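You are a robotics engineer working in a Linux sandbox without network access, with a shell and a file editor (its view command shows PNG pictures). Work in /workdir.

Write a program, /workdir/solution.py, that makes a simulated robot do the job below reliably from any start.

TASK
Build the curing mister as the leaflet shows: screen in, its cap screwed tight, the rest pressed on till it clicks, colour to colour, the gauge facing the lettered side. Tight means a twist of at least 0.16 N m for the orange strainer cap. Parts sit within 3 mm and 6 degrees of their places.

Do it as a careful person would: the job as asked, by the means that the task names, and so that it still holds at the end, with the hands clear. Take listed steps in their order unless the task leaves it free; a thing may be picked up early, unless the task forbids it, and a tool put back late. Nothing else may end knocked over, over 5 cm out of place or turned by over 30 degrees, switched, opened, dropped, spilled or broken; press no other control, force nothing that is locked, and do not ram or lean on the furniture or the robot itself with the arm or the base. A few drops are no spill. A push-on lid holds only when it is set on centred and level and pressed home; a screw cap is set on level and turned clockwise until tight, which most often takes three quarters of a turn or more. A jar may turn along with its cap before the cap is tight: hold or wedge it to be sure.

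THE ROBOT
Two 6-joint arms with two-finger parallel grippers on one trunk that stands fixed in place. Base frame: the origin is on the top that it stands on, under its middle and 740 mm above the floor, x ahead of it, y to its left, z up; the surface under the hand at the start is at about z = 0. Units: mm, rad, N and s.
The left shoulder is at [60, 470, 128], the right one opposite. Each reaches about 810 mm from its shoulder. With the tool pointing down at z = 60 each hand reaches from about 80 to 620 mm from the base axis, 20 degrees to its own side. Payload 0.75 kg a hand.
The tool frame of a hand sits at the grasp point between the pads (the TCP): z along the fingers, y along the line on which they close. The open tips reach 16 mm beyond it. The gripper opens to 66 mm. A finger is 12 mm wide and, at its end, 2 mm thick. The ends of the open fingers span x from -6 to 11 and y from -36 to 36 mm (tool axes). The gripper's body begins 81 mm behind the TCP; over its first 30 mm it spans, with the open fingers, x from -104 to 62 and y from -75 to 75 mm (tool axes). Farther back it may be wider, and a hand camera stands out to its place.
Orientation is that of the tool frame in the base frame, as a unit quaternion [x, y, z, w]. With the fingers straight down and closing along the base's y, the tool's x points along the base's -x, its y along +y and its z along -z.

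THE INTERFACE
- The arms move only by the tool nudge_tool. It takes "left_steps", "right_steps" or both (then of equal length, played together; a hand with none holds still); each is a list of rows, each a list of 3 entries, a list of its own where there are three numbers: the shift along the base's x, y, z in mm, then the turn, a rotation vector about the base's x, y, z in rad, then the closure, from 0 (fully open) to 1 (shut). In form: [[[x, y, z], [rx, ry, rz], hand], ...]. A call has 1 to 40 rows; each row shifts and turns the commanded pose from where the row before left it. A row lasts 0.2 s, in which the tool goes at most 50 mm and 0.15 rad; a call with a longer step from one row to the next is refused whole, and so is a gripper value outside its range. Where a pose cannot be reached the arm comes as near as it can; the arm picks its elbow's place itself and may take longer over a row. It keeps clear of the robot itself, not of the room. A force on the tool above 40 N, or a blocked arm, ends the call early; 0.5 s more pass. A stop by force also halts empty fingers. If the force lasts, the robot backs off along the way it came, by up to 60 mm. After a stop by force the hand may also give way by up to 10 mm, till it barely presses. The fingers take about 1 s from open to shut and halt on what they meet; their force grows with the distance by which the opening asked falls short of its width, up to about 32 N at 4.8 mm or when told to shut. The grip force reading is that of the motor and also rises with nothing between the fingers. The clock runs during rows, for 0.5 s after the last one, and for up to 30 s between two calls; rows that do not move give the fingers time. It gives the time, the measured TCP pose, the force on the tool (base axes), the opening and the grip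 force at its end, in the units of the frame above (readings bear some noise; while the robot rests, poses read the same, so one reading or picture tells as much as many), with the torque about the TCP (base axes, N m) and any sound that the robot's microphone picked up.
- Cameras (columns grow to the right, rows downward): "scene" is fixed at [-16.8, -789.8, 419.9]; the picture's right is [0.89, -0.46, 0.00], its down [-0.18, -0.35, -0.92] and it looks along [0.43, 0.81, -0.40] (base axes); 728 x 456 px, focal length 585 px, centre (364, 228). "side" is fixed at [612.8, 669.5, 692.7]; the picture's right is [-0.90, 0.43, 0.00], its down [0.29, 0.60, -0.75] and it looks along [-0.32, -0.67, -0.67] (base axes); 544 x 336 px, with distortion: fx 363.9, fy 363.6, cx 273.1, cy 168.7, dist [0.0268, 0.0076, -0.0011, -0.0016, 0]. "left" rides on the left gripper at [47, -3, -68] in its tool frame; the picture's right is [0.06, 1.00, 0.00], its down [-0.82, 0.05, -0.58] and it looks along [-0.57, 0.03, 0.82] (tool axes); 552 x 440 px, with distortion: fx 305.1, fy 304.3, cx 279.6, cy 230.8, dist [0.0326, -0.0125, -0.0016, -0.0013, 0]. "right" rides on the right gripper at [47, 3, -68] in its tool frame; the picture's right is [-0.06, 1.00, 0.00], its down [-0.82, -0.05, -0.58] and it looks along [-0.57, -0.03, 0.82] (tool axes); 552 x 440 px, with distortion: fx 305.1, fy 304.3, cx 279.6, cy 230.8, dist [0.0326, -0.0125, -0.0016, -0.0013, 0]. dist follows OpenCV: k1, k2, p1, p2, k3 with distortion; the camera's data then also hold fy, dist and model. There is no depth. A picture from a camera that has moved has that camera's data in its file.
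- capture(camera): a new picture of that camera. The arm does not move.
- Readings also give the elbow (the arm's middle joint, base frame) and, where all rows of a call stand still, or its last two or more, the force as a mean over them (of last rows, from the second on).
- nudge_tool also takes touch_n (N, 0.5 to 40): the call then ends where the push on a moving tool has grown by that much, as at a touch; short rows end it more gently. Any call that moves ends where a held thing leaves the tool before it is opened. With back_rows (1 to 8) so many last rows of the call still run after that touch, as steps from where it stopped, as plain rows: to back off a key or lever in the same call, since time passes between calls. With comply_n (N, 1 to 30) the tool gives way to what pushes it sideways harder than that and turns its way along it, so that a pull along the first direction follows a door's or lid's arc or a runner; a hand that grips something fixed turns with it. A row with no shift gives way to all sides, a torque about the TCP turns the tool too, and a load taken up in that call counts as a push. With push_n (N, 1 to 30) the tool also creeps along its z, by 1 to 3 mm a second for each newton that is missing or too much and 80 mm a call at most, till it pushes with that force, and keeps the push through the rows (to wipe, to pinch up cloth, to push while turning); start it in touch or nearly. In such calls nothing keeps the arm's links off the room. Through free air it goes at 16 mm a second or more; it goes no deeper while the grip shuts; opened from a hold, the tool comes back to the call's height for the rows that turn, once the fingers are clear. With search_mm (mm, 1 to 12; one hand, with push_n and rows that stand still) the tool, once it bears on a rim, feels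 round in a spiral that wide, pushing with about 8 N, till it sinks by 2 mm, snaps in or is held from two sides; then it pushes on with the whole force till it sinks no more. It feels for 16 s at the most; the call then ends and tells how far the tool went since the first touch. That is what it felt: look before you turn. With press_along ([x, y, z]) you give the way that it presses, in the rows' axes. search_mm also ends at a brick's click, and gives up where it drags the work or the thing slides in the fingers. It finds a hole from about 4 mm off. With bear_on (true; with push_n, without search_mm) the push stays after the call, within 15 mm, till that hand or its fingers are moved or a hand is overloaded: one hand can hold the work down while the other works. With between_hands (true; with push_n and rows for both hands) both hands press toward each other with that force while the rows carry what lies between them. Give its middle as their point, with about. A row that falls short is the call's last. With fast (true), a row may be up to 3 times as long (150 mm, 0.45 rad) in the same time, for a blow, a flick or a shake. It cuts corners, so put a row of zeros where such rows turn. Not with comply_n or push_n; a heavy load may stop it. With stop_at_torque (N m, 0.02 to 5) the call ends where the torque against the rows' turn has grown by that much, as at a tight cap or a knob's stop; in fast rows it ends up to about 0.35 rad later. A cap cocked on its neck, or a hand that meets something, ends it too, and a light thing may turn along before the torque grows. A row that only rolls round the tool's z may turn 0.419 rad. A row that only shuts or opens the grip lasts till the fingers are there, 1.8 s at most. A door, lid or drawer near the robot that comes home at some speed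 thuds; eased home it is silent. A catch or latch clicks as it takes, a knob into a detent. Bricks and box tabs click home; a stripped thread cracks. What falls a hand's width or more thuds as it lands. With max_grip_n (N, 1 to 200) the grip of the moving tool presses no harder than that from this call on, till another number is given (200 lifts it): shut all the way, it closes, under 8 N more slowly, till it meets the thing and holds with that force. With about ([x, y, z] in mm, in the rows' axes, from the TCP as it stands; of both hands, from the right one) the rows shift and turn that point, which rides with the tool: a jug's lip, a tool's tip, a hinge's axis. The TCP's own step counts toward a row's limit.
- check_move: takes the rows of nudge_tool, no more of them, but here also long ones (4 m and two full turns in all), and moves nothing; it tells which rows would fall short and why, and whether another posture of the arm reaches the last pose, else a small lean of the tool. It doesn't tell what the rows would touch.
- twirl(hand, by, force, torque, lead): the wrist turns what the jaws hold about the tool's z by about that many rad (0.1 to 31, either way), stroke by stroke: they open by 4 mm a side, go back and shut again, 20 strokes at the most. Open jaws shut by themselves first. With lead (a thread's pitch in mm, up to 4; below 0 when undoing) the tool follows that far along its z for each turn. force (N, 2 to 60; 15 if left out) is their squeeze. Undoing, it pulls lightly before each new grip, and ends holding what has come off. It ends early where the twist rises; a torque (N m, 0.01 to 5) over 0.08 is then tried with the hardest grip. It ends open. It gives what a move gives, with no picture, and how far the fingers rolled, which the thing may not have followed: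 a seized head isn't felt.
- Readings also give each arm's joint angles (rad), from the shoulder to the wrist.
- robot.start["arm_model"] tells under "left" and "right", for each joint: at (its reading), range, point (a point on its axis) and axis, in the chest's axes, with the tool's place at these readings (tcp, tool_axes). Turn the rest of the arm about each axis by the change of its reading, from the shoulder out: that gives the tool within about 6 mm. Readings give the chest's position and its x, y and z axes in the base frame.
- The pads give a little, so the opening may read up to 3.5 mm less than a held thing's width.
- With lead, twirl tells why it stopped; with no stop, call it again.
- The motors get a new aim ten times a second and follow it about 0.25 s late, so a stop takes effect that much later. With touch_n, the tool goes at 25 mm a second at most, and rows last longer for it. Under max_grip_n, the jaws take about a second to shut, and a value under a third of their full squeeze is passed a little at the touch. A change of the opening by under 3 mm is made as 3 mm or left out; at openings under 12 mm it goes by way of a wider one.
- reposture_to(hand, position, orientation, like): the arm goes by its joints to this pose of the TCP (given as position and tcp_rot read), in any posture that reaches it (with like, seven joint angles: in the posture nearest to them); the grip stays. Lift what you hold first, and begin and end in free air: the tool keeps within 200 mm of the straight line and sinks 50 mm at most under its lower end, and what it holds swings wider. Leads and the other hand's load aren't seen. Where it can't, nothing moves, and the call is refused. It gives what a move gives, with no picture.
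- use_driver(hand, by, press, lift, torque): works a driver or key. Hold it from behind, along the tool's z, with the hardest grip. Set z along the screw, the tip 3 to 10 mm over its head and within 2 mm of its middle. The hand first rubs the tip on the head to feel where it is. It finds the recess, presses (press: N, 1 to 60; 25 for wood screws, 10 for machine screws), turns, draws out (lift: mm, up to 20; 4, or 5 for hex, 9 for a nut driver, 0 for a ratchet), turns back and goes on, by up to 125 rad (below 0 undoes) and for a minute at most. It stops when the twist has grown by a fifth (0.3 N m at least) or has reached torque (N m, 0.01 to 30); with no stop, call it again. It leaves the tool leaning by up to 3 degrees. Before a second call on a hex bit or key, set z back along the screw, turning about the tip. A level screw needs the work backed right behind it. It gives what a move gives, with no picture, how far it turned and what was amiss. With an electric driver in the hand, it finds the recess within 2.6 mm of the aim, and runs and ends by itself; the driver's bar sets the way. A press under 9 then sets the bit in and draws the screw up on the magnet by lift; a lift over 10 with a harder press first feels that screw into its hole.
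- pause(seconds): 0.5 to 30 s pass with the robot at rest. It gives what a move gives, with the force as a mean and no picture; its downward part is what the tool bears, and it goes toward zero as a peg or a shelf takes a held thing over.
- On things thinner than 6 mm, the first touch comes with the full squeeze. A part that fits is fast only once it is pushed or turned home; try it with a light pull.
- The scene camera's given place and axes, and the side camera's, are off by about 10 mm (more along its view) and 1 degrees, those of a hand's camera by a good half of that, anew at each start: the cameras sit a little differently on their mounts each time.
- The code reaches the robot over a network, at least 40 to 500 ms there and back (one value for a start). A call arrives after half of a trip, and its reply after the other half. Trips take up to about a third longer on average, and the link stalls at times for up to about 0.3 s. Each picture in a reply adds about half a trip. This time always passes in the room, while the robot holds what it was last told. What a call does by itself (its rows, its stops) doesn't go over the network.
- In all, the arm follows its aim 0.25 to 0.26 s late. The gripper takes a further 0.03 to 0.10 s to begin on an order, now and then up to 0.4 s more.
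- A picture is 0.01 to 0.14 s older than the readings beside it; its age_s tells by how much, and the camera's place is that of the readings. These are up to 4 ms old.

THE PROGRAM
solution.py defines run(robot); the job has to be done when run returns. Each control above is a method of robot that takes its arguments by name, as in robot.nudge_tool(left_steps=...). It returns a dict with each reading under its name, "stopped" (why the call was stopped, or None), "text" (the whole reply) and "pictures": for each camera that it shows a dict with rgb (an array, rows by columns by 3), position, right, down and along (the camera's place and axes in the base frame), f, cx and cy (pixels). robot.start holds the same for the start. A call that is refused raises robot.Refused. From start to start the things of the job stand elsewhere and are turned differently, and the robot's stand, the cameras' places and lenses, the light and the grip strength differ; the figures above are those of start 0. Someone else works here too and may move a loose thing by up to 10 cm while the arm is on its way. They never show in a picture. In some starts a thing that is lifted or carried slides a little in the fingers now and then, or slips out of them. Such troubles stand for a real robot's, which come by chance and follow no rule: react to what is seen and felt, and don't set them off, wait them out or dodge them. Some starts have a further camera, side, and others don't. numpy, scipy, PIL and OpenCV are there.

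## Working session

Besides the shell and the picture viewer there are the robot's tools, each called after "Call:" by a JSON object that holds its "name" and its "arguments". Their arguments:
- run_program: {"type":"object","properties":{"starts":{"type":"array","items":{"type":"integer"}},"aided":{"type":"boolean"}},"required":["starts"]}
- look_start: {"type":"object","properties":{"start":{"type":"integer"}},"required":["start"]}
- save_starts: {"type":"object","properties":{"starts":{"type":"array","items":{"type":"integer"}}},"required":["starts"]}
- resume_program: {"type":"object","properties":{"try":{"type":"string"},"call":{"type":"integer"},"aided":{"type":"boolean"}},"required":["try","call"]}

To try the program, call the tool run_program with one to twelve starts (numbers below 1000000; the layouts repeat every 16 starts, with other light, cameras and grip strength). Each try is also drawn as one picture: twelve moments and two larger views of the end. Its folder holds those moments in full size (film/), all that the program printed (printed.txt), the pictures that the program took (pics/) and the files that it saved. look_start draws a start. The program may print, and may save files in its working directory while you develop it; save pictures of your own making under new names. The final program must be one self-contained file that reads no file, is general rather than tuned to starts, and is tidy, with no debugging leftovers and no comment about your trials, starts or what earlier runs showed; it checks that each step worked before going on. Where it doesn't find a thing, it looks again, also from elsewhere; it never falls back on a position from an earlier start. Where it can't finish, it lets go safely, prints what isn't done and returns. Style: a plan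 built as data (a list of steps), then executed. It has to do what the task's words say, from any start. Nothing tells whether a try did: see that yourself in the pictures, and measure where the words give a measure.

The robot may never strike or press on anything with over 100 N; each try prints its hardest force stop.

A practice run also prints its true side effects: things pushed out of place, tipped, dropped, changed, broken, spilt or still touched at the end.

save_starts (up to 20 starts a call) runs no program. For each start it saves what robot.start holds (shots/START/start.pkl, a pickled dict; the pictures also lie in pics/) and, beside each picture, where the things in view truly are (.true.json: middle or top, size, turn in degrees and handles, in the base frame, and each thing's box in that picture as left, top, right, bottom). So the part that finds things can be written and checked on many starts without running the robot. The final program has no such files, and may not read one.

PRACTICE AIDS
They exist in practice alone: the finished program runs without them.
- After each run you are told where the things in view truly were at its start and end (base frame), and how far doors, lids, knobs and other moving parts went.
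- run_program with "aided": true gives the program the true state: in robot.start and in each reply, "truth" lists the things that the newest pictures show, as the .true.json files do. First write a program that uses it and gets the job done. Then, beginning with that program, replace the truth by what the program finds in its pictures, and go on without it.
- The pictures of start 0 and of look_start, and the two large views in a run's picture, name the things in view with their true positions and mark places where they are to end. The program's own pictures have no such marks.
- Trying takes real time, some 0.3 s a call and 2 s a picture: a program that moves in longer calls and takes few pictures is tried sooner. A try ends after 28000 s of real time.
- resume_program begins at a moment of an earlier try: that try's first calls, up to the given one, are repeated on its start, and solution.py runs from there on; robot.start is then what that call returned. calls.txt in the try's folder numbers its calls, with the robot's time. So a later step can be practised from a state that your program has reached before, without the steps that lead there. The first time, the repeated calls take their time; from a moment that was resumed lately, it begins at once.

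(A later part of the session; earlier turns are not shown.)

Call:
{"name": "run_program", "arguments": {"starts": [32,33,34,35,36,37,38,39], "aided": true}}

```text
start 32: the program ran to its end; ended at 1824 s after 810 calls; force stops 0; side effects: none; picture: runs/018_start32/film.png
truly, at the start (base frame, mm): mister block middle [371.0, 174.0, 36.0], turned -179.0 degrees; strainer screen middle [162.0, 213.0, 21.0], turned 159.0 degrees; red riser middle [355.0, -176.0, 22.0], turned -179.0 degrees; red nozzle middle [480.0, -338.0, 22.0], turned 60.0 degrees; red tap knob middle [195.0, -386.0, 14.0], turned 1.0 degrees; yellow riser middle [413.0, -315.0, 64.0], turned -90.0 degrees; yellow nozzle middle [325.0, -397.0, 10.0], turned -112.0 degrees; yellow tap knob middle [292.0, -187.0, 26.0], turned 20.0 degrees; green riser middle [413.0, -245.0, 76.0], turned -90.0 degrees; green nozzle middle [454.0, -282.0, 22.0], turned -172.0 degrees; green tap knob middle [269.0, -347.0, 26.0], turned -13.0 degrees; pressure gauge middle [387.0, 284.0, 22.0], turned -53.0 degrees; blue hose tail middle [509.0, 308.0, 22.0], turned 107.0 degrees; black drain cap middle [161.0, 304.0, 10.0], turned 162.0 degrees; orange strainer cap middle [259.0, 392.0, 33.0], turned 71.0 degrees; mister ware board middle [353.0, 50.0, 12.0], turned -90.0 degrees
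truly, at the end (base frame, mm): mister block middle [360.0, 173.0, 36.0], turned -177.0 degrees; strainer screen middle [476.0, 154.0, 58.0], turned 25.0 degrees; red riser middle [347.0, 142.0, 79.0], turned -85.0 degrees; red nozzle middle [347.0, 142.0, 123.0], turned -84.0 degrees; red tap knob middle [344.0, 203.0, 54.0], turned -50.0 degrees; yellow riser middle [294.0, 140.0, 92.0], turned 113.0 degrees; yellow nozzle middle [294.0, 140.0, 147.0], turned -18.0 degrees; yellow tap knob middle [291.0, 201.0, 54.0], turned -52.0 degrees; green riser middle [241.0, 138.0, 104.0], turned 93.0 degrees; green nozzle middle [241.0, 137.0, 172.0], turned -117.0 degrees; green tap knob middle [238.0, 198.0, 54.0], turned 50.0 degrees; pressure gauge middle [407.0, 145.0, 70.0], turned -176.0 degrees; blue hose tail middle [409.0, 206.0, 63.0], turned 29.0 degrees; black drain cap middle [477.0, 214.0, 50.0], turned 46.0 degrees; orange strainer cap middle [476.0, 154.0, 66.0], turned -78.0 degrees; teal t-shirt middle [126.0, -716.0, 46.0], its own corners (two of the hem, then the upper outer ends) [[225.0, -759.0, 2.0], [193.0, -740.0, 2.0], [223.0, -676.0, 31.0], [222.0, -690.0, 4.0]], the middle of its top edge [68.0, -695.0, 79.0], 12% lying open

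start 33: the program ran to its end; ended at 1296 s after 610 calls; force stops 1, the hardest at 40 N; side effects: none; picture: runs/018_start33/film.png
truly, at the start (base frame, mm): mister block middle [356.0, 97.0, 36.0], turned -70.0 degrees; strainer screen middle [337.0, 467.0, 33.0], turned 178.0 degrees; red riser middle [493.0, -343.0, 22.0], turned 110.0 degrees; red nozzle middle [455.0, -349.0, 22.0], turned -59.0 degrees; red tap knob middle [285.0, -330.0, 26.0], turned -172.0 degrees; yellow riser middle [413.0, -315.0, 64.0], turned -90.0 degrees; yellow nozzle middle [498.0, -244.0, 22.0], turned -124.0 degrees; yellow tap knob middle [159.0, -207.0, 14.0], turned -153.0 degrees; green riser middle [413.0, -245.0, 76.0], turned -90.0 degrees; green nozzle middle [451.0, -189.0, 22.0], turned -145.0 degrees; green tap knob middle [311.0, -388.0, 14.0], turned -170.0 degrees; pressure gauge middle [483.0, 291.0, 22.0], turned -30.0 degrees; blue hose tail middle [497.0, 350.0, 22.0], turned 132.0 degrees; black drain cap middle [237.0, 326.0, 22.0], turned 109.0 degrees; orange strainer cap middle [137.0, 337.0, 21.0], turned -86.0 degrees; mister ware board middle [353.0, 50.0, 12.0], turned -90.0 degrees
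truly, at the end (base frame, mm): mister block middle [352.0, 93.0, 36.0], turned -71.0 degrees; strainer screen middle [338.0, 210.0, 58.0], turned -28.0 degrees; red riser middle [386.0, 88.0, 79.0], turned -179.0 degrees; red nozzle middle [386.0, 88.0, 122.0], turned -151.0 degrees; red tap knob middle [328.0, 69.0, 54.0], turned -13.0 degrees; yellow riser middle [403.0, 38.0, 92.0], turned 162.0 degrees; yellow nozzle middle [403.0, 38.0, 147.0], turned -168.0 degrees; yellow tap knob middle [345.0, 19.0, 54.0], turned 44.0 degrees; green riser middle [420.0, -12.0, 104.0], turned 64.0 degrees; green nozzle middle [420.0, -12.0, 173.0], turned -143.0 degrees; green tap knob middle [362.0, -32.0, 54.0], turned -9.0 degrees; pressure gauge middle [366.0, 145.0, 70.0], turned -72.0 degrees; blue hose tail middle [307.0, 130.0, 63.0], turned -145.0 degrees; black drain cap middle [280.0, 193.0, 50.0], turned -123.0 degrees; orange strainer cap middle [137.0, 337.0, 21.0], turned -86.0 degrees; yellow cloth middle [119.0, 672.0, 21.0], its own corners [[70.0, 698.0, 1.0], [133.0, 585.0, 3.0], [111.0, 724.0, 53.0], [172.0, 772.0, 1.0]], 18% lying open
not done: strainer cap: no grip leads to the seat

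start 34: the program ran to its end; ended at 2400 s after 1076 calls; force stops 0; side effects: none; picture: runs/018_start34/film.png
truly, at the start (base frame, mm): mister block middle [371.0, 68.0, 36.0], turned -179.0 degrees; strainer screen middle [326.0, 397.0, 33.0], turned -166.0 degrees; red riser middle [472.0, -230.0, 22.0], turned 123.0 degrees; red nozzle middle [495.0, -305.0, 22.0], turned -1.0 degrees; red tap knob middle [252.0, -413.0, 14.0], turned -100.0 degrees; yellow riser middle [413.0, -315.0, 64.0], turned -90.0 degrees; yellow nozzle middle [395.0, -181.0, 22.0], turned -87.0 degrees; yellow tap knob middle [174.0, -223.0, 14.0], turned -34.0 degrees; green riser middle [413.0, -245.0, 76.0], turned -90.0 degrees; green nozzle middle [378.0, -365.0, 22.0], turned -104.0 degrees; green tap knob middle [275.0, -282.0, 26.0], turned 25.0 degrees; pressure gauge middle [436.0, 377.0, 22.0], turned 60.0 degrees; blue hose tail middle [499.0, 372.0, 22.0], turned -72.0 degrees; black drain cap middle [267.0, 312.0, 22.0], turned -117.0 degrees; orange strainer cap middle [192.0, 323.0, 33.0], turned 110.0 degrees; mister ware board middle [353.0, 50.0, 12.0], turned -90.0 degrees
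truly, at the end (base frame, mm): mister block middle [366.0, 73.0, 36.0], turned -176.0 degrees; strainer screen middle [481.0, 56.0, 58.0], turned -104.0 degrees; red riser middle [353.0, 42.0, 79.0], turned -67.0 degrees; red nozzle middle [353.0, 42.0, 122.0], turned -65.0 degrees; red tap knob middle [349.0, 103.0, 54.0], turned 58.0 degrees; yellow riser middle [300.0, 39.0, 92.0], turned -179.0 degrees; yellow nozzle middle [300.0, 39.0, 147.0], turned -56.0 degrees; yellow tap knob middle [296.0, 100.0, 54.0], turned -109.0 degrees; green riser middle [247.0, 36.0, 104.0], turned 89.0 degrees; green nozzle middle [247.0, 36.0, 173.0], turned -93.0 degrees; green tap knob middle [243.0, 97.0, 54.0], turned -121.0 degrees; pressure gauge middle [436.0, 377.0, 22.0], turned 60.0 degrees; blue hose tail middle [414.0, 107.0, 63.0], turned 137.0 degrees; black drain cap middle [481.0, 117.0, 50.0], turned 105.0 degrees; orange strainer cap middle [482.0, 56.0, 66.0], turned -126.0 degrees; yellow cloth middle [121.0, 674.0, 20.0], its own corners [[70.0, 698.0, 1.0], [133.0, 585.0, 5.0], [118.0, 730.0, 46.0], [172.0, 772.0, 1.0]], 19% lying open
not done: gauge: the grip is blocked

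start 35: the program ran to its end; ended at 1511 s after 751 calls; force stops 0; side effects: none; picture: runs/018_start35/film.png
truly, at the start (base frame, mm): mister block middle [323.0, 78.0, 36.0], turned -172.0 degrees; strainer screen middle [314.0, 375.0, 33.0], turned 136.0 degrees; red riser middle [338.0, -380.0, 16.0], turned -59.0 degrees; red nozzle middle [485.0, -301.0, 21.0], turned 94.0 degrees; red tap knob middle [213.0, -281.0, 26.0], turned -30.0 degrees; yellow riser middle [413.0, -315.0, 64.0], turned -90.0 degrees; yellow nozzle middle [500.0, -185.0, 22.0], turned 116.0 degrees; yellow tap knob middle [99.0, -68.0, 14.0], turned -130.0 degrees; green riser middle [413.0, -245.0, 76.0], turned -90.0 degrees; green nozzle middle [457.0, -233.0, 22.0], turned 118.0 degrees; green tap knob middle [309.0, -310.0, 26.0], turned -32.0 degrees; pressure gauge middle [401.0, 400.0, 22.0], turned -120.0 degrees; blue hose tail middle [406.0, 349.0, 22.0], turned -130.0 degrees; black drain cap middle [171.0, 288.0, 10.0], turned 96.0 degrees; orange strainer cap middle [194.0, 341.0, 33.0], turned -133.0 degrees; mister ware board middle [353.0, 50.0, 12.0], turned -90.0 degrees
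truly, at the end (base frame, mm): mister block middle [319.0, 86.0, 36.0], turned -169.0 degrees; strainer screen middle [436.0, 85.0, 58.0], turned -102.0 degrees; red riser middle [310.0, 53.0, 79.0], turned -141.0 degrees; red nozzle middle [310.0, 54.0, 122.0], turned -76.0 degrees; red tap knob middle [298.0, 113.0, 54.0], turned 69.0 degrees; yellow riser middle [258.0, 43.0, 92.0], turned 92.0 degrees; yellow nozzle middle [499.0, -184.0, 22.0], turned 116.0 degrees; yellow tap knob middle [246.0, 103.0, 54.0], turned 68.0 degrees; green riser middle [206.0, 33.0, 104.0], turned 42.0 degrees; green nozzle middle [206.0, 33.0, 172.0], turned -6.0 degrees; green tap knob middle [194.0, 92.0, 54.0], turned -53.0 degrees; pressure gauge middle [401.0, 400.0, 22.0], turned -120.0 degrees; blue hose tail middle [361.0, 126.0, 63.0], turned 50.0 degrees; black drain cap middle [427.0, 144.0, 50.0], turned -122.0 degrees; orange strainer cap middle [436.0, 85.0, 66.0], turned 74.0 degrees; yellow cloth middle [119.0, 672.0, 21.0], its own corners [[70.0, 698.0, 1.0], [133.0, 585.0, 3.0], [111.0, 724.0, 53.0], [172.0, 772.0, 1.0]], 18% lying open
not done: yellow nozzle: the grip is blocked
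not done: gauge: no grip leads to the seat

start 36: the program ran to its end; ended at 1807 s after 939 calls; force stops 0; side effects: none; picture: runs/018_start36/film.png
truly, at the start (base frame, mm): mister block middle [376.0, 28.0, 36.0], turned 89.0 degrees; strainer screen middle [156.0, 221.0, 11.0], turned -88.0 degrees; red riser middle [380.0, -358.0, 22.0], turned -84.0 degrees; red nozzle middle [552.0, -239.0, 10.0], turned 71.0 degrees; red tap knob middle [249.0, -260.0, 26.0], turned -150.0 degrees; yellow riser middle [413.0, -315.0, 64.0], turned -90.0 degrees; yellow nozzle middle [469.0, -447.0, 10.0], turned -95.0 degrees; yellow tap knob middle [244.0, -118.0, 26.0], turned -162.0 degrees; green riser middle [413.0, -245.0, 76.0], turned -90.0 degrees; green nozzle middle [360.0, -210.0, 21.0], turned -115.0 degrees; green tap knob middle [314.0, -291.0, 26.0], turned -58.0 degrees; pressure gauge middle [443.0, 363.0, 22.0], turned 124.0 degrees; blue hose tail middle [363.0, 320.0, 22.0], turned -138.0 degrees; black drain cap middle [233.0, 263.0, 22.0], turned -2.0 degrees; orange strainer cap middle [245.0, 421.0, 33.0], turned 82.0 degrees; mister ware board middle [353.0, 50.0, 12.0], turned -90.0 degrees
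truly, at the end (base frame, mm): mister block middle [372.0, 26.0, 36.0], turned 88.0 degrees; strainer screen middle [345.0, -88.0, 58.0], turned 14.0 degrees; red riser middle [343.0, 42.0, 79.0], turned -120.0 degrees; red nozzle middle [343.0, 42.0, 122.0], turned 117.0 degrees; red tap knob middle [404.0, 40.0, 54.0], turned 36.0 degrees; yellow riser middle [344.0, 95.0, 92.0], turned 30.0 degrees; yellow nozzle middle [345.0, 95.0, 148.0], turned 75.0 degrees; yellow tap knob middle [405.0, 93.0, 54.0], turned 135.0 degrees; green riser middle [346.0, 148.0, 104.0], turned 70.0 degrees; green nozzle middle [346.0, 148.0, 173.0], turned 176.0 degrees; green tap knob middle [407.0, 146.0, 54.0], turned -81.0 degrees; pressure gauge middle [341.0, -18.0, 70.0], turned 88.0 degrees; blue hose tail middle [402.0, -25.0, 63.0], turned -45.0 degrees; black drain cap middle [405.0, -93.0, 50.0], turned 133.0 degrees; orange strainer cap middle [345.0, -88.0, 66.0], turned 160.0 degrees; yellow cloth middle [119.0, 672.0, 21.0], its own corners [[70.0, 698.0, 1.0], [133.0, 585.0, 3.0], [111.0, 724.0, 53.0], [172.0, 772.0, 1.0]], 18% lying open

start 37: the program ran to its end; ended at 1601 s after 829 calls; force stops 0; side effects: none; picture: runs/018_start37/film.png
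truly, at the start (base frame, mm): mister block middle [375.0, 56.0, 36.0], turned 50.0 degrees; strainer screen middle [370.0, 439.0, 33.0], turned 159.0 degrees; red riser middle [469.0, -291.0, 22.0], turned -141.0 degrees; red nozzle middle [462.0, -232.0, 22.0], turned 4.0 degrees; red tap knob middle [203.0, -302.0, 26.0], turned -82.0 degrees; yellow riser middle [413.0, -325.0, 64.0], turned -90.0 degrees; yellow nozzle middle [378.0, -218.0, 22.0], turned -115.0 degrees; yellow tap knob middle [282.0, -131.0, 26.0], turned 119.0 degrees; green riser middle [413.0, -255.0, 76.0], turned -90.0 degrees; green nozzle middle [389.0, -375.0, 22.0], turned -147.0 degrees; green tap knob middle [284.0, -295.0, 26.0], turned 52.0 degrees; pressure gauge middle [472.0, 301.0, 22.0], turned 156.0 degrees; blue hose tail middle [380.0, 288.0, 22.0], turned -111.0 degrees; black drain cap middle [241.0, 421.0, 22.0], turned -103.0 degrees; orange strainer cap middle [156.0, 282.0, 21.0], turned -86.0 degrees; mister ware board middle [355.0, 40.0, 12.0], turned -90.0 degrees
truly, at the end (base frame, mm): mister block middle [370.0, 50.0, 36.0], turned 49.0 degrees; strainer screen middle [277.0, -21.0, 58.0], turned -148.0 degrees; red riser middle [357.0, 81.0, 79.0], turned -97.0 degrees; red nozzle middle [357.0, 81.0, 122.0], turned 173.0 degrees; red tap knob middle [404.0, 42.0, 54.0], turned 63.0 degrees; yellow riser middle [392.0, 122.0, 92.0], turned -119.0 degrees; yellow nozzle middle [392.0, 122.0, 148.0], turned -132.0 degrees; yellow tap knob middle [438.0, 82.0, 54.0], turned -149.0 degrees; green riser middle [426.0, 162.0, 104.0], turned -160.0 degrees; green nozzle middle [426.0, 162.0, 172.0], turned 164.0 degrees; green tap knob middle [472.0, 122.0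, 54.0], turned -46.0 degrees; pressure gauge middle [318.0, 36.0, 70.0], turned 50.0 degrees; blue hose tail middle [361.0, -8.0, 63.0], turned 93.0 degrees; black drain cap middle [321.0, -63.0, 50.0], turned -2.0 degrees; orange strainer cap middle [277.0, -22.0, 66.0], turned -87.0 degrees; yellow cloth middle [119.0, 672.0, 21.0], its own corners [[70.0, 698.0, 1.0], [133.0, 585.0, 3.0], [111.0, 724.0, 53.0], [172.0, 772.0, 1.0]], 18% lying open

start 38: the program ran to its end; ended at 1885 s after 1030 calls; force stops 1, the hardest at 43 N; side effects: none; picture: runs/018_start38/film.png
truly, at the start (base frame, mm): mister block middle [323.0, 22.0, 36.0], turned -163.0 degrees; strainer screen middle [200.0, 199.0, 33.0], turned -23.0 degrees; red riser middle [531.0, -179.0, 16.0], turned 120.0 degrees; red nozzle middle [374.0, -215.0, 21.0], turned 156.0 degrees; red tap knob middle [168.0, -265.0, 14.0], turned 86.0 degrees; yellow riser middle [413.0, -315.0, 64.0], turned -90.0 degrees; yellow nozzle middle [426.0, -354.0, 21.0], turned -169.0 degrees; yellow tap knob middle [206.0, -150.0, 26.0], turned -4.0 degrees; green riser middle [413.0, -245.0, 76.0], turned -90.0 degrees; green nozzle middle [313.0, -118.0, 21.0], turned 155.0 degrees; green tap knob middle [302.0, -252.0, 26.0], turned -26.0 degrees; pressure gauge middle [448.0, 274.0, 22.0], turned -177.0 degrees; blue hose tail middle [436.0, 346.0, 22.0], turned 31.0 degrees; black drain cap middle [162.0, 284.0, 10.0], turned 119.0 degrees; orange strainer cap middle [309.0, 427.0, 33.0], turned -111.0 degrees; mister ware board middle [353.0, 50.0, 12.0], turned -90.0 degrees
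truly, at the end (base frame, mm): mister block middle [319.0, 32.0, 36.0], turned -159.0 degrees; red riser middle [121.0, -147.0, 39.0], turned -120.0 degrees; red nozzle middle [374.0, -215.0, 21.0], turned 156.0 degrees; red tap knob middle [168.0, -265.0, 14.0], turned 86.0 degrees; yellow riser middle [266.0, -20.0, 92.0], turned -11.0 degrees; yellow nozzle middle [426.0, -354.0, 21.0], turned -169.0 degrees; yellow tap knob middle [244.0, 37.0, 54.0], turned 116.0 degrees; green riser middle [216.0, -39.0, 104.0], turned -65.0 degrees; green nozzle middle [216.0, -39.0, 172.0], turned -113.0 degrees; green tap knob middle [195.0, 18.0, 54.0], turned 138.0 degrees; pressure gauge middle [371.0, 21.0, 70.0], turned -159.0 degrees; blue hose tail middle [354.0, 79.0, 63.0], turned 169.0 degrees; black drain cap middle [416.0, 108.0, 50.0], turned -101.0 degrees; orange strainer cap middle [435.0, 51.0, 66.0], turned 62.0 degrees; teal t-shirt middle [126.0, -716.0, 46.0], its own corners (two of the hem, then the upper outer ends) [[225.0, -759.0, 2.0], [193.0, -740.0, 2.0], [223.0, -676.0, 31.0], [222.0, -690.0, 4.0]], the middle of its top edge [68.0, -695.0, 79.0], 12% lying open; yellow cloth middle [92.0, 686.0, 17.0], its own corners [[64.0, 704.0, 1.0], [116.0, 594.0, 4.0], [40.0, 743.0, 1.0], [163.0, 779.0, 1.0]], 18% lying open
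not done: red riser: it has shifted in the fingers
not done: yellow nozzle: the arm was stopped on its way
not done: red nozzle: the red riser has to come first
not done: red knob: no clear way

start 39: the program ran to its end; ended at 1836 s after 934 calls; force stops 6, the hardest at 50 N; side effects: none; picture: runs/018_start39/film.png
truly, at the start (base frame, mm): mister block middle [341.0, 100.0, 36.0], turned -16.0 degrees; strainer screen middle [245.0, 225.0, 33.0], turned 36.0 degrees; red riser middle [346.0, -317.0, 22.0], turned 149.0 degrees; red nozzle middle [333.0, -229.0, 22.0], turned 146.0 degrees; red tap knob middle [216.0, -244.0, 26.0], turned 158.0 degrees; yellow riser middle [416.0, -313.0, 64.0], turned -90.0 degrees; yellow nozzle middle [495.0, -191.0, 22.0], turned 169.0 degrees; yellow tap knob middle [252.0, -80.0, 26.0], turned 10.0 degrees; green riser middle [415.0, -243.0, 76.0], turned -90.0 degrees; green nozzle middle [489.0, -313.0, 22.0], turned -138.0 degrees; green tap knob middle [292.0, -365.0, 26.0], turned -107.0 degrees; pressure gauge middle [500.0, 297.0, 22.0], turned -109.0 degrees; blue hose tail middle [514.0, 376.0, 22.0], turned -105.0 degrees; black drain cap middle [282.0, 308.0, 22.0], turned -40.0 degrees; orange strainer cap middle [289.0, 418.0, 33.0], turned 76.0 degrees; mister ware board middle [355.0, 52.0, 12.0], turned -90.0 degrees
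truly, at the end (base frame, mm): mister block middle [341.0, 95.0, 36.0], turned -17.0 degrees; strainer screen middle [239.0, 151.0, 58.0], turned -77.0 degrees; red riser middle [364.0, 119.0, 79.0], turned -147.0 degrees; red nozzle middle [365.0, 119.0, 122.0], turned -150.0 degrees; red tap knob middle [347.0, 61.0, 54.0], turned -93.0 degrees; yellow riser middle [415.0, 104.0, 92.0], turned 178.0 degrees; yellow nozzle middle [415.0, 104.0, 147.0], turned 138.0 degrees; yellow tap knob middle [398.0, 46.0, 54.0], turned 105.0 degrees; green riser middle [466.0, 89.0, 104.0], turned 55.0 degrees; green nozzle middle [466.0, 89.0, 173.0], turned 122.0 degrees; green tap knob middle [448.0, 30.0, 54.0], turned 43.0 degrees; pressure gauge middle [307.0, 137.0, 70.0], turned -17.0 degrees; blue hose tail middle [285.0, 80.0, 63.0], turned -102.0 degrees; black drain cap middle [218.0, 95.0, 50.0], turned -15.0 degrees; orange strainer cap middle [238.0, 151.0, 66.0], turned 13.0 degrees; yellow cloth middle [119.0, 672.0, 21.0], its own corners [[70.0, 698.0, 1.0], [133.0, 585.0, 3.0], [111.0, 724.0, 53.0], [172.0, 772.0, 1.0]], 18% lying open
```

```bash
cd /workdir && ls && wc -l src/* && ls runs | tail -20
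```

```text
build.py
dev
pics
runs
shots
solution.py
src
start0
tools
view
   135 src/10_geometry.py
   182 src/20_shapes.py
    95 src/25_parts.py
    34 src/30_colours.py
   228 src/35_vision.py
   137 src/38_room.py
   209 src/40_search.py
    71 src/45_calibration.py
   184 src/50_arm.py
   238 src/60_planning.py
   175 src/70_watching.py
   296 src/80_building.py
    51 src/90_plan.py
  2035 total
011_start13
011_start4
012_start13
013_start13
014_start13
015_start13
016_start10
016_start13
016_start3
017_start2
017_start4
017_start7
018_start32
018_start33
018_start34
018_start35
018_start36
018_start37
018_start38
018_start39
```

```bash
cd /workdir && cat src/80_building.py
```

```text
# ---------------------------------------------------------------- handling the parts

GRIP_FORCE, GENTLE_GRIP_FORCE = 200, 12
# With this grip the pads slip on the cap at about twice the twist asked for, so the thread cannot strip.
TURNING_GRIP_FORCE = 10
THREAD_LENGTH, THREAD_PITCH = 6.0, 2.0


class Builder(Watcher):
    """The steps of the job; each checks its result and raises a Setback where it is not right."""

    def pick(self, part, leg):
        arm, room = leg.arm, self.room
        self.travel(arm, arm.joints_for(part.pose @ leg.grip @ shift(z=-BACK_OFF)), opening(leg.radius))
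        view = arm.look()
        merit, pose = judge(room, part, part.pose, [view], [view.cells], (18, 12, 8, 5, 3, 2))
        part.confirmed = False
        if merit < 0.45:
            raise Setback("it is not where it was")
        part.pose, target = pose, pose @ leg.grip
        if self.planner.grip_costs(arm, part, target[None], leg.radius, LIFT)[0] >= NEVER:
            raise Setback("the grip is blocked")
        pads = apply(target, PAD)
        arm.straight(target @ shift(z=-18))
        arm.settle(target @ shift(z=-18), apply(target, PAD - [0, 0, 18]), 2.0, 3.0, tries=2)
        arm.straight(shift(z=1.0) @ target, 5.0)
        arm.settle(target, pads, 1.2, 1.3, tries=4, free=False)
        arm.set_width(0, max_grip_n=GENTLE_GRIP_FORCE if part.reversible else GRIP_FORCE)
        if not -4.5 < arm.width - 2 * leg.radius < 2:
            self.let_go(arm, leg.radius)
            raise Setback("the fingers did not close on it")
        arm.held, arm.radius, arm.grasp = part, leg.radius, inv(arm.tool) @ pose
        arm.grasp[1, 3] = inv(leg.grip)[1, 3]
        part.held, part.pose = True, None
        arm.straight(shift(z=LIFT) @ arm.tool, 6.0)
        self.look_in_hand(arm)

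    def look_in_hand(self, arm):
        """Measures how the part sits in the fingers, and returns the picture."""
        part, view = arm.held, arm.look()
        if arm.width < 2 * arm.radius - 6:
            self.forget_held(arm)
            raise Setback("it slipped out of the fingers")
        fit = find_in_hand(part, arm.grasp, view, [(self.room.assembly, self.room.block)])
        if fit.support > 0.4 and fit.count > 20:
            arm.grasp = inv(view.tool) @ fit.pose
        else:
            raise Setback("it does not sit in the fingers as it should")
        return view

    def forget_held(self, arm):
        """Notes that the part has left the hand, somewhere near it."""
        part, arm.held = arm.held, None
        part.held = part.confirmed = False
        self.last_seen[part] = part.middle(arm.tool @ arm.grasp)

    def let_go(self, arm, radius):
        arm.relax()
        arm.set_width(opening(radius), max_grip_n=GRIP_FORCE)
        if arm.held:
            self.forget_held(arm)
        arm.straight(shift(z=3) @ arm.tool @ shift(z=-BACK_OFF), 6.0)

    def set_down(self, arm, spot, measure=True):
        """Puts the held part on the table, to take it again in another way."""
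        part = arm.held
        spot = self.planner.best_spin(arm, arm.radius, spot, LIFT)
        self.travel(arm, arm.joints_for(shift(z=LIFT) @ spot @ inv(arm.grasp)))
        if measure:
            self.look_in_hand(arm)
        target = spot @ inv(arm.grasp)
        arm.straight(shift(z=6) @ target)
        arm.settle(shift(z=4) @ target, spot[:3, 3] + [0, 0, 4], 4.0, 2.5, tries=2)
        for depth in (3, 6, 9):
            arm.straight(shift(z=-depth) @ target, 2.0, free=False)
            if arm.tool[2, 3] - target[2, 3] > 2.5 - depth and arm.tool[2, 3] - target[2, 3] < 1.5:
                break
        rest = arm.tool @ arm.grasp
        self.let_go(arm, arm.radius)
        view = arm.look()
        merit, part.pose = judge(self.room, part, frame(spot[:3, :3], [*rest[:2, 3], spot[2, 3]]), [view], [view.cells], (14, 9, 5, 3, 2))
        part.confirmed = merit > 0.55

    def sight(self, arm):
        """Measures the held part and the block in one picture."""
        self.calibration.loosen_block()
        if not self.block_in_place(arm, self.look_in_hand(arm)):
            self.block_in_doubt = True
            raise Setback("the block is not where it was")

    def over_seat(self, arm):
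        """The held part's origin in the frame of its seat."""
        return (inv(self.room.seat(arm.held)) @ arm.tool @ arm.grasp)[:3, 3]

    def lower_onto(self, arm):
        """Brings the held part over its spigot or well and feels it a few millimetres in."""
        part, room = arm.held, self.room
        spin = inv(room.seat(part)) @ self.planner.best_spin(arm, arm.radius, room.seat(part), part.entry + LIFT)

        def aim(height):
            place = room.seat(part) @ shift(z=part.entry + height) @ spin
            return place @ inv(arm.grasp), place[:3, 3]

        def sight():
            self.sight(arm)
            if self.planner.grip_costs(arm, part, aim(-part.entry)[0][None], arm.radius, part.entry, -1.0)[0] >= NEVER:
                raise Setback("it has shifted in the fingers")

        self.travel(arm, arm.joints_for(aim(LIFT)[0]))
        sight()
        if part.bore > 10:
            arm.settle(*aim(LIFT - 5), 2.0, 3.0)
        for attempt in range(6):
            arm.straight(aim(6)[0], 6.0)
            sight()
            arm.settle(*aim(2.5), 0.6, 1.8)
            arm.wiggle_to(*aim(-6.5), 1.0 + 0.3 * attempt)
            if self.over_seat(arm)[2] > part.entry - 4:
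                arm.wiggle_to(*aim(-8), 1.6 + 0.3 * attempt)
            if self.over_seat(arm)[2] < part.entry - 4:
                return
        raise Setback("it does not go in")

    def press_home(self, arm):
        """Presses straight down, harder and harder; True once it has clicked."""
        mouth = (arm.tool @ arm.grasp)[:3, 3]
        seated = arm.joints_for(shift(z=-self.over_seat(arm)[2]) @ arm.tool)
        for force in (4, 10, 16, 22, 28, 34):
            if arm.clicked or not arm.follow([seated + arm.wind_up(mouth, force)], free=False):
                break
        return arm.clicked

    def fit_on_seat(self, arm, part, view, heights=(0,)):
        """The part's step from its seat as the picture shows it, or None if it does not show there."""
        room = self.room
        self.calibration.loosen_block()
        if not self.block_in_place(arm, view, [(part.shape, room.seat(part))]):
            return None
        seat, prior = room.seat(part), stiffness((1, 1, 4, 2, 2, 0.5 if part.round else 10))
        fit = max((fit_edges(part.shape, seat @ shift(z=height), [view], prior, [(room.assembly, room.block)], (9, 6, 4, 3, 2))
                   for height in heights), key=lambda fit: fit.support)
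        return between(seat, fit.pose) if fit.support > 0.45 and fit.count > 15 else None

    def sits_right(self, arm, part):
        """Whether the part is seen on its seat, from where the hand is or from one of two other sides."""
        views = [arm.look()]
        while True:
            miss = self.fit_on_seat(arm, part, views[-1])
            if miss is not None and norm(miss[:3]) < 3 and norm(miss[3:]) < 6 * DEG:
                return True
            if len(views) == 3:
                return False
            views.append(self.look_at(arm, part.middle(self.room.seat(part)), 140 + 0.6 * part.length, 40, views, part))

    def bring_to_block(self, part):
        """Fetches the part, by way of the table where one grip does not do, and returns the arm that holds it."""
        for _ in range(4):
            self.find(part)
            leg = self.planner.route(part)
            self.pick(part, leg)
            if leg.spot is None:
                return leg.arm
            self.set_down(leg.arm, leg.spot)
        raise Setback("no grip leads to the seat")

    def release_on_seat(self, arm):
        """Lets go of the held part and says whether it then sits right."""
        part = arm.held
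        self.let_go(arm, arm.radius)
        part.pose = self.room.seat(part)
        try:
            return self.sits_right(arm, part)
        finally:
            self.room.set_fitted(part, True)

    def press_on(self, part):
        if part.fitted:
            raise Setback("it clicked, but is not seen on its seat")
        arm = self.bring_to_block(part)
        arm.heard = ""
        for _ in range(3):
            self.lower_onto(arm)
            if self.press_home(arm):
                if not self.release_on_seat(arm):
                    raise Setback("it clicked, but is not seen on its seat")
                return
            arm.relax()
            arm.straight(shift(z=part.entry + 10) @ arm.tool, 3.0, free=False)
        raise Setback("it does not click")

    def drop_in(self, part):
        arm = self.bring_to_block(part)
        self.lower_onto(arm)
        arm.straight(shift(z=-self.over_seat(arm)[2]) @ arm.tool, 2.0, free=False)
        if not self.release_on_seat(arm):
            self.room.set_fitted(part, False)
            raise Setback("it is not seen in the well")

    def screw_on(self, part):
        if not part.fitted:
            arm = self.bring_to_block(part)
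            self.lower_onto(arm)
            self.let_go(arm, arm.radius)
        self.room.set_fitted(part, False)
        part.pose = self.room.seat(part) @ shift(z=THREAD_LENGTH)
        try:
            self.tighten(part)
        finally:
            self.room.set_fitted(part, True)

    def tighten(self, part):
        """Turns the cap stroke by stroke, till it is down and has twice in a row resisted."""
        arm, tools = self.planner.stroke(part)
        twists, height, resisted = [], THREAD_LENGTH, 0
        for _ in range(int(8 * 72 / len(tools))):
            height = self.grip_cap(arm, part, tools[0], height)
            twists.append(self.turn_cap(arm, part, tools, height, twists))
            resisted = resisted + 1 if np.isnan(twists[-1][-1]) else 0
            self.let_go(arm, 23)
            if resisted >= 2 and height < THREAD_LENGTH / 2:
                return
            if resisted >= 4:
                break
        raise Setback("it does not screw down")

    def grip_cap(self, arm, part, tool, height):
        """Takes the cap with a grip that can slip, and returns how high it is over its seat."""
        self.travel(arm, arm.joints_for(self.room.seat(part) @ shift(z=height) @ tool @ shift(z=-BACK_OFF)), 60)
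        miss = self.fit_on_seat(arm, part, arm.look(), (0, THREAD_LENGTH, 2 * THREAD_LENGTH))
        if miss is None:
            self.block_in_doubt = True
            raise Setback("it is not seen on the well")
        part.pose = self.room.seat(part) @ shift(z=miss[2])
        target = part.pose @ tool
        arm.straight(target)
        arm.settle(target, apply(target, PAD), 1.0, 1.5, tries=4)
        arm.set_width(0, max_grip_n=TURNING_GRIP_FORCE)
        return miss[2]

    def turn_cap(self, arm, part, tools, height, earlier):
        """One stroke. Returns the twist after each step, and NaN from where it has risen above that of earlier strokes."""
        tools = part.pose @ tools
        pads, width = apply(tools[0], PAD), arm.width
        tools = shift(*(apply(arm.tool, PAD) - pads)) @ tools
        steps = tools[1:len(tools) - (len(tools) - 1) % 3].reshape(-1, 3, 4, 4)
        twists, rises = np.full(len(steps) + 1, np.nan), [0]
        for index, step in enumerate(steps):
            went = arm.follow(list(arm.joints_for(step) + arm.wind_up(pads, 3 * (height > THREAD_LENGTH - THREAD_PITCH))), free=False)
            usual = [stroke[index] for stroke in earlier if not np.isnan(stroke[index])]
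            twists[index] = arm.twist(pads)
            rises.append(twists[index] - np.median(usual or twists[:index + 1]))
            if not went or rises[-1] > 0.22 or min(rises[-2:]) > 0.12 or arm.width < width - 2:
                twists[max(index - 1, 0):] = np.nan
                return twists
        twists[-1] = 0
        return twists

    def put_aside(self, arm):
        """Puts the held part down wherever its grip allows."""
        part = arm.held
        poses = np.vstack([stack.reshape(-1, 4, 4) for stack, _ in self.planner.placements(part)])
        costs = self.planner.grip_costs(arm, part, poses @ inv(arm.grasp), arm.radius, LIFT)
        if costs.min() < NEVER:
            self.set_down(arm, poses[costs.argmin()], measure=False)
        else:
            pose = arm.tool @ arm.grasp
            spot = min(self.planner.free_spots(part), key=lambda spot: norm(spot - shoulder(arm.side)))
            pose = shift(*(spot - part.middle(pose))) @ pose
            pose = shift(z=-self.room.gap(part, pose)) @ pose
            self.travel(arm, arm.joints_for(shift(z=LIFT) @ pose @ inv(arm.grasp)))
            arm.straight(shift(z=2) @ pose @ inv(arm.grasp), free=False)
            self.let_go(arm, arm.radius)

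    def finish(self):
        """Empties the hand, if need be where it is, and takes it out of the way."""
        arm = self.active
        if arm and arm.held:
            self.let_go(arm, arm.radius)
        self.park()

    def recover(self):
        """After a setback: gets clear, finds the block again if need be, and empties the hand."""
        arm = self.active
        if arm is None:
            return
        arm.relax()
        if arm.held:
            if self.planner.clearance(arm, arm.joints[None], arm.width, loaded=True)[0] < 12:
                arm.straight(shift(z=LIFT) @ arm.tool, 4.0, free=False)
            if arm.width < 2 * arm.radius - 6:
                self.forget_held(arm)
        if self.block_in_doubt:
            self.find_block(arm, 2)
            self.block_in_doubt = False
        if arm.held:
            self.put_aside(arm)
```

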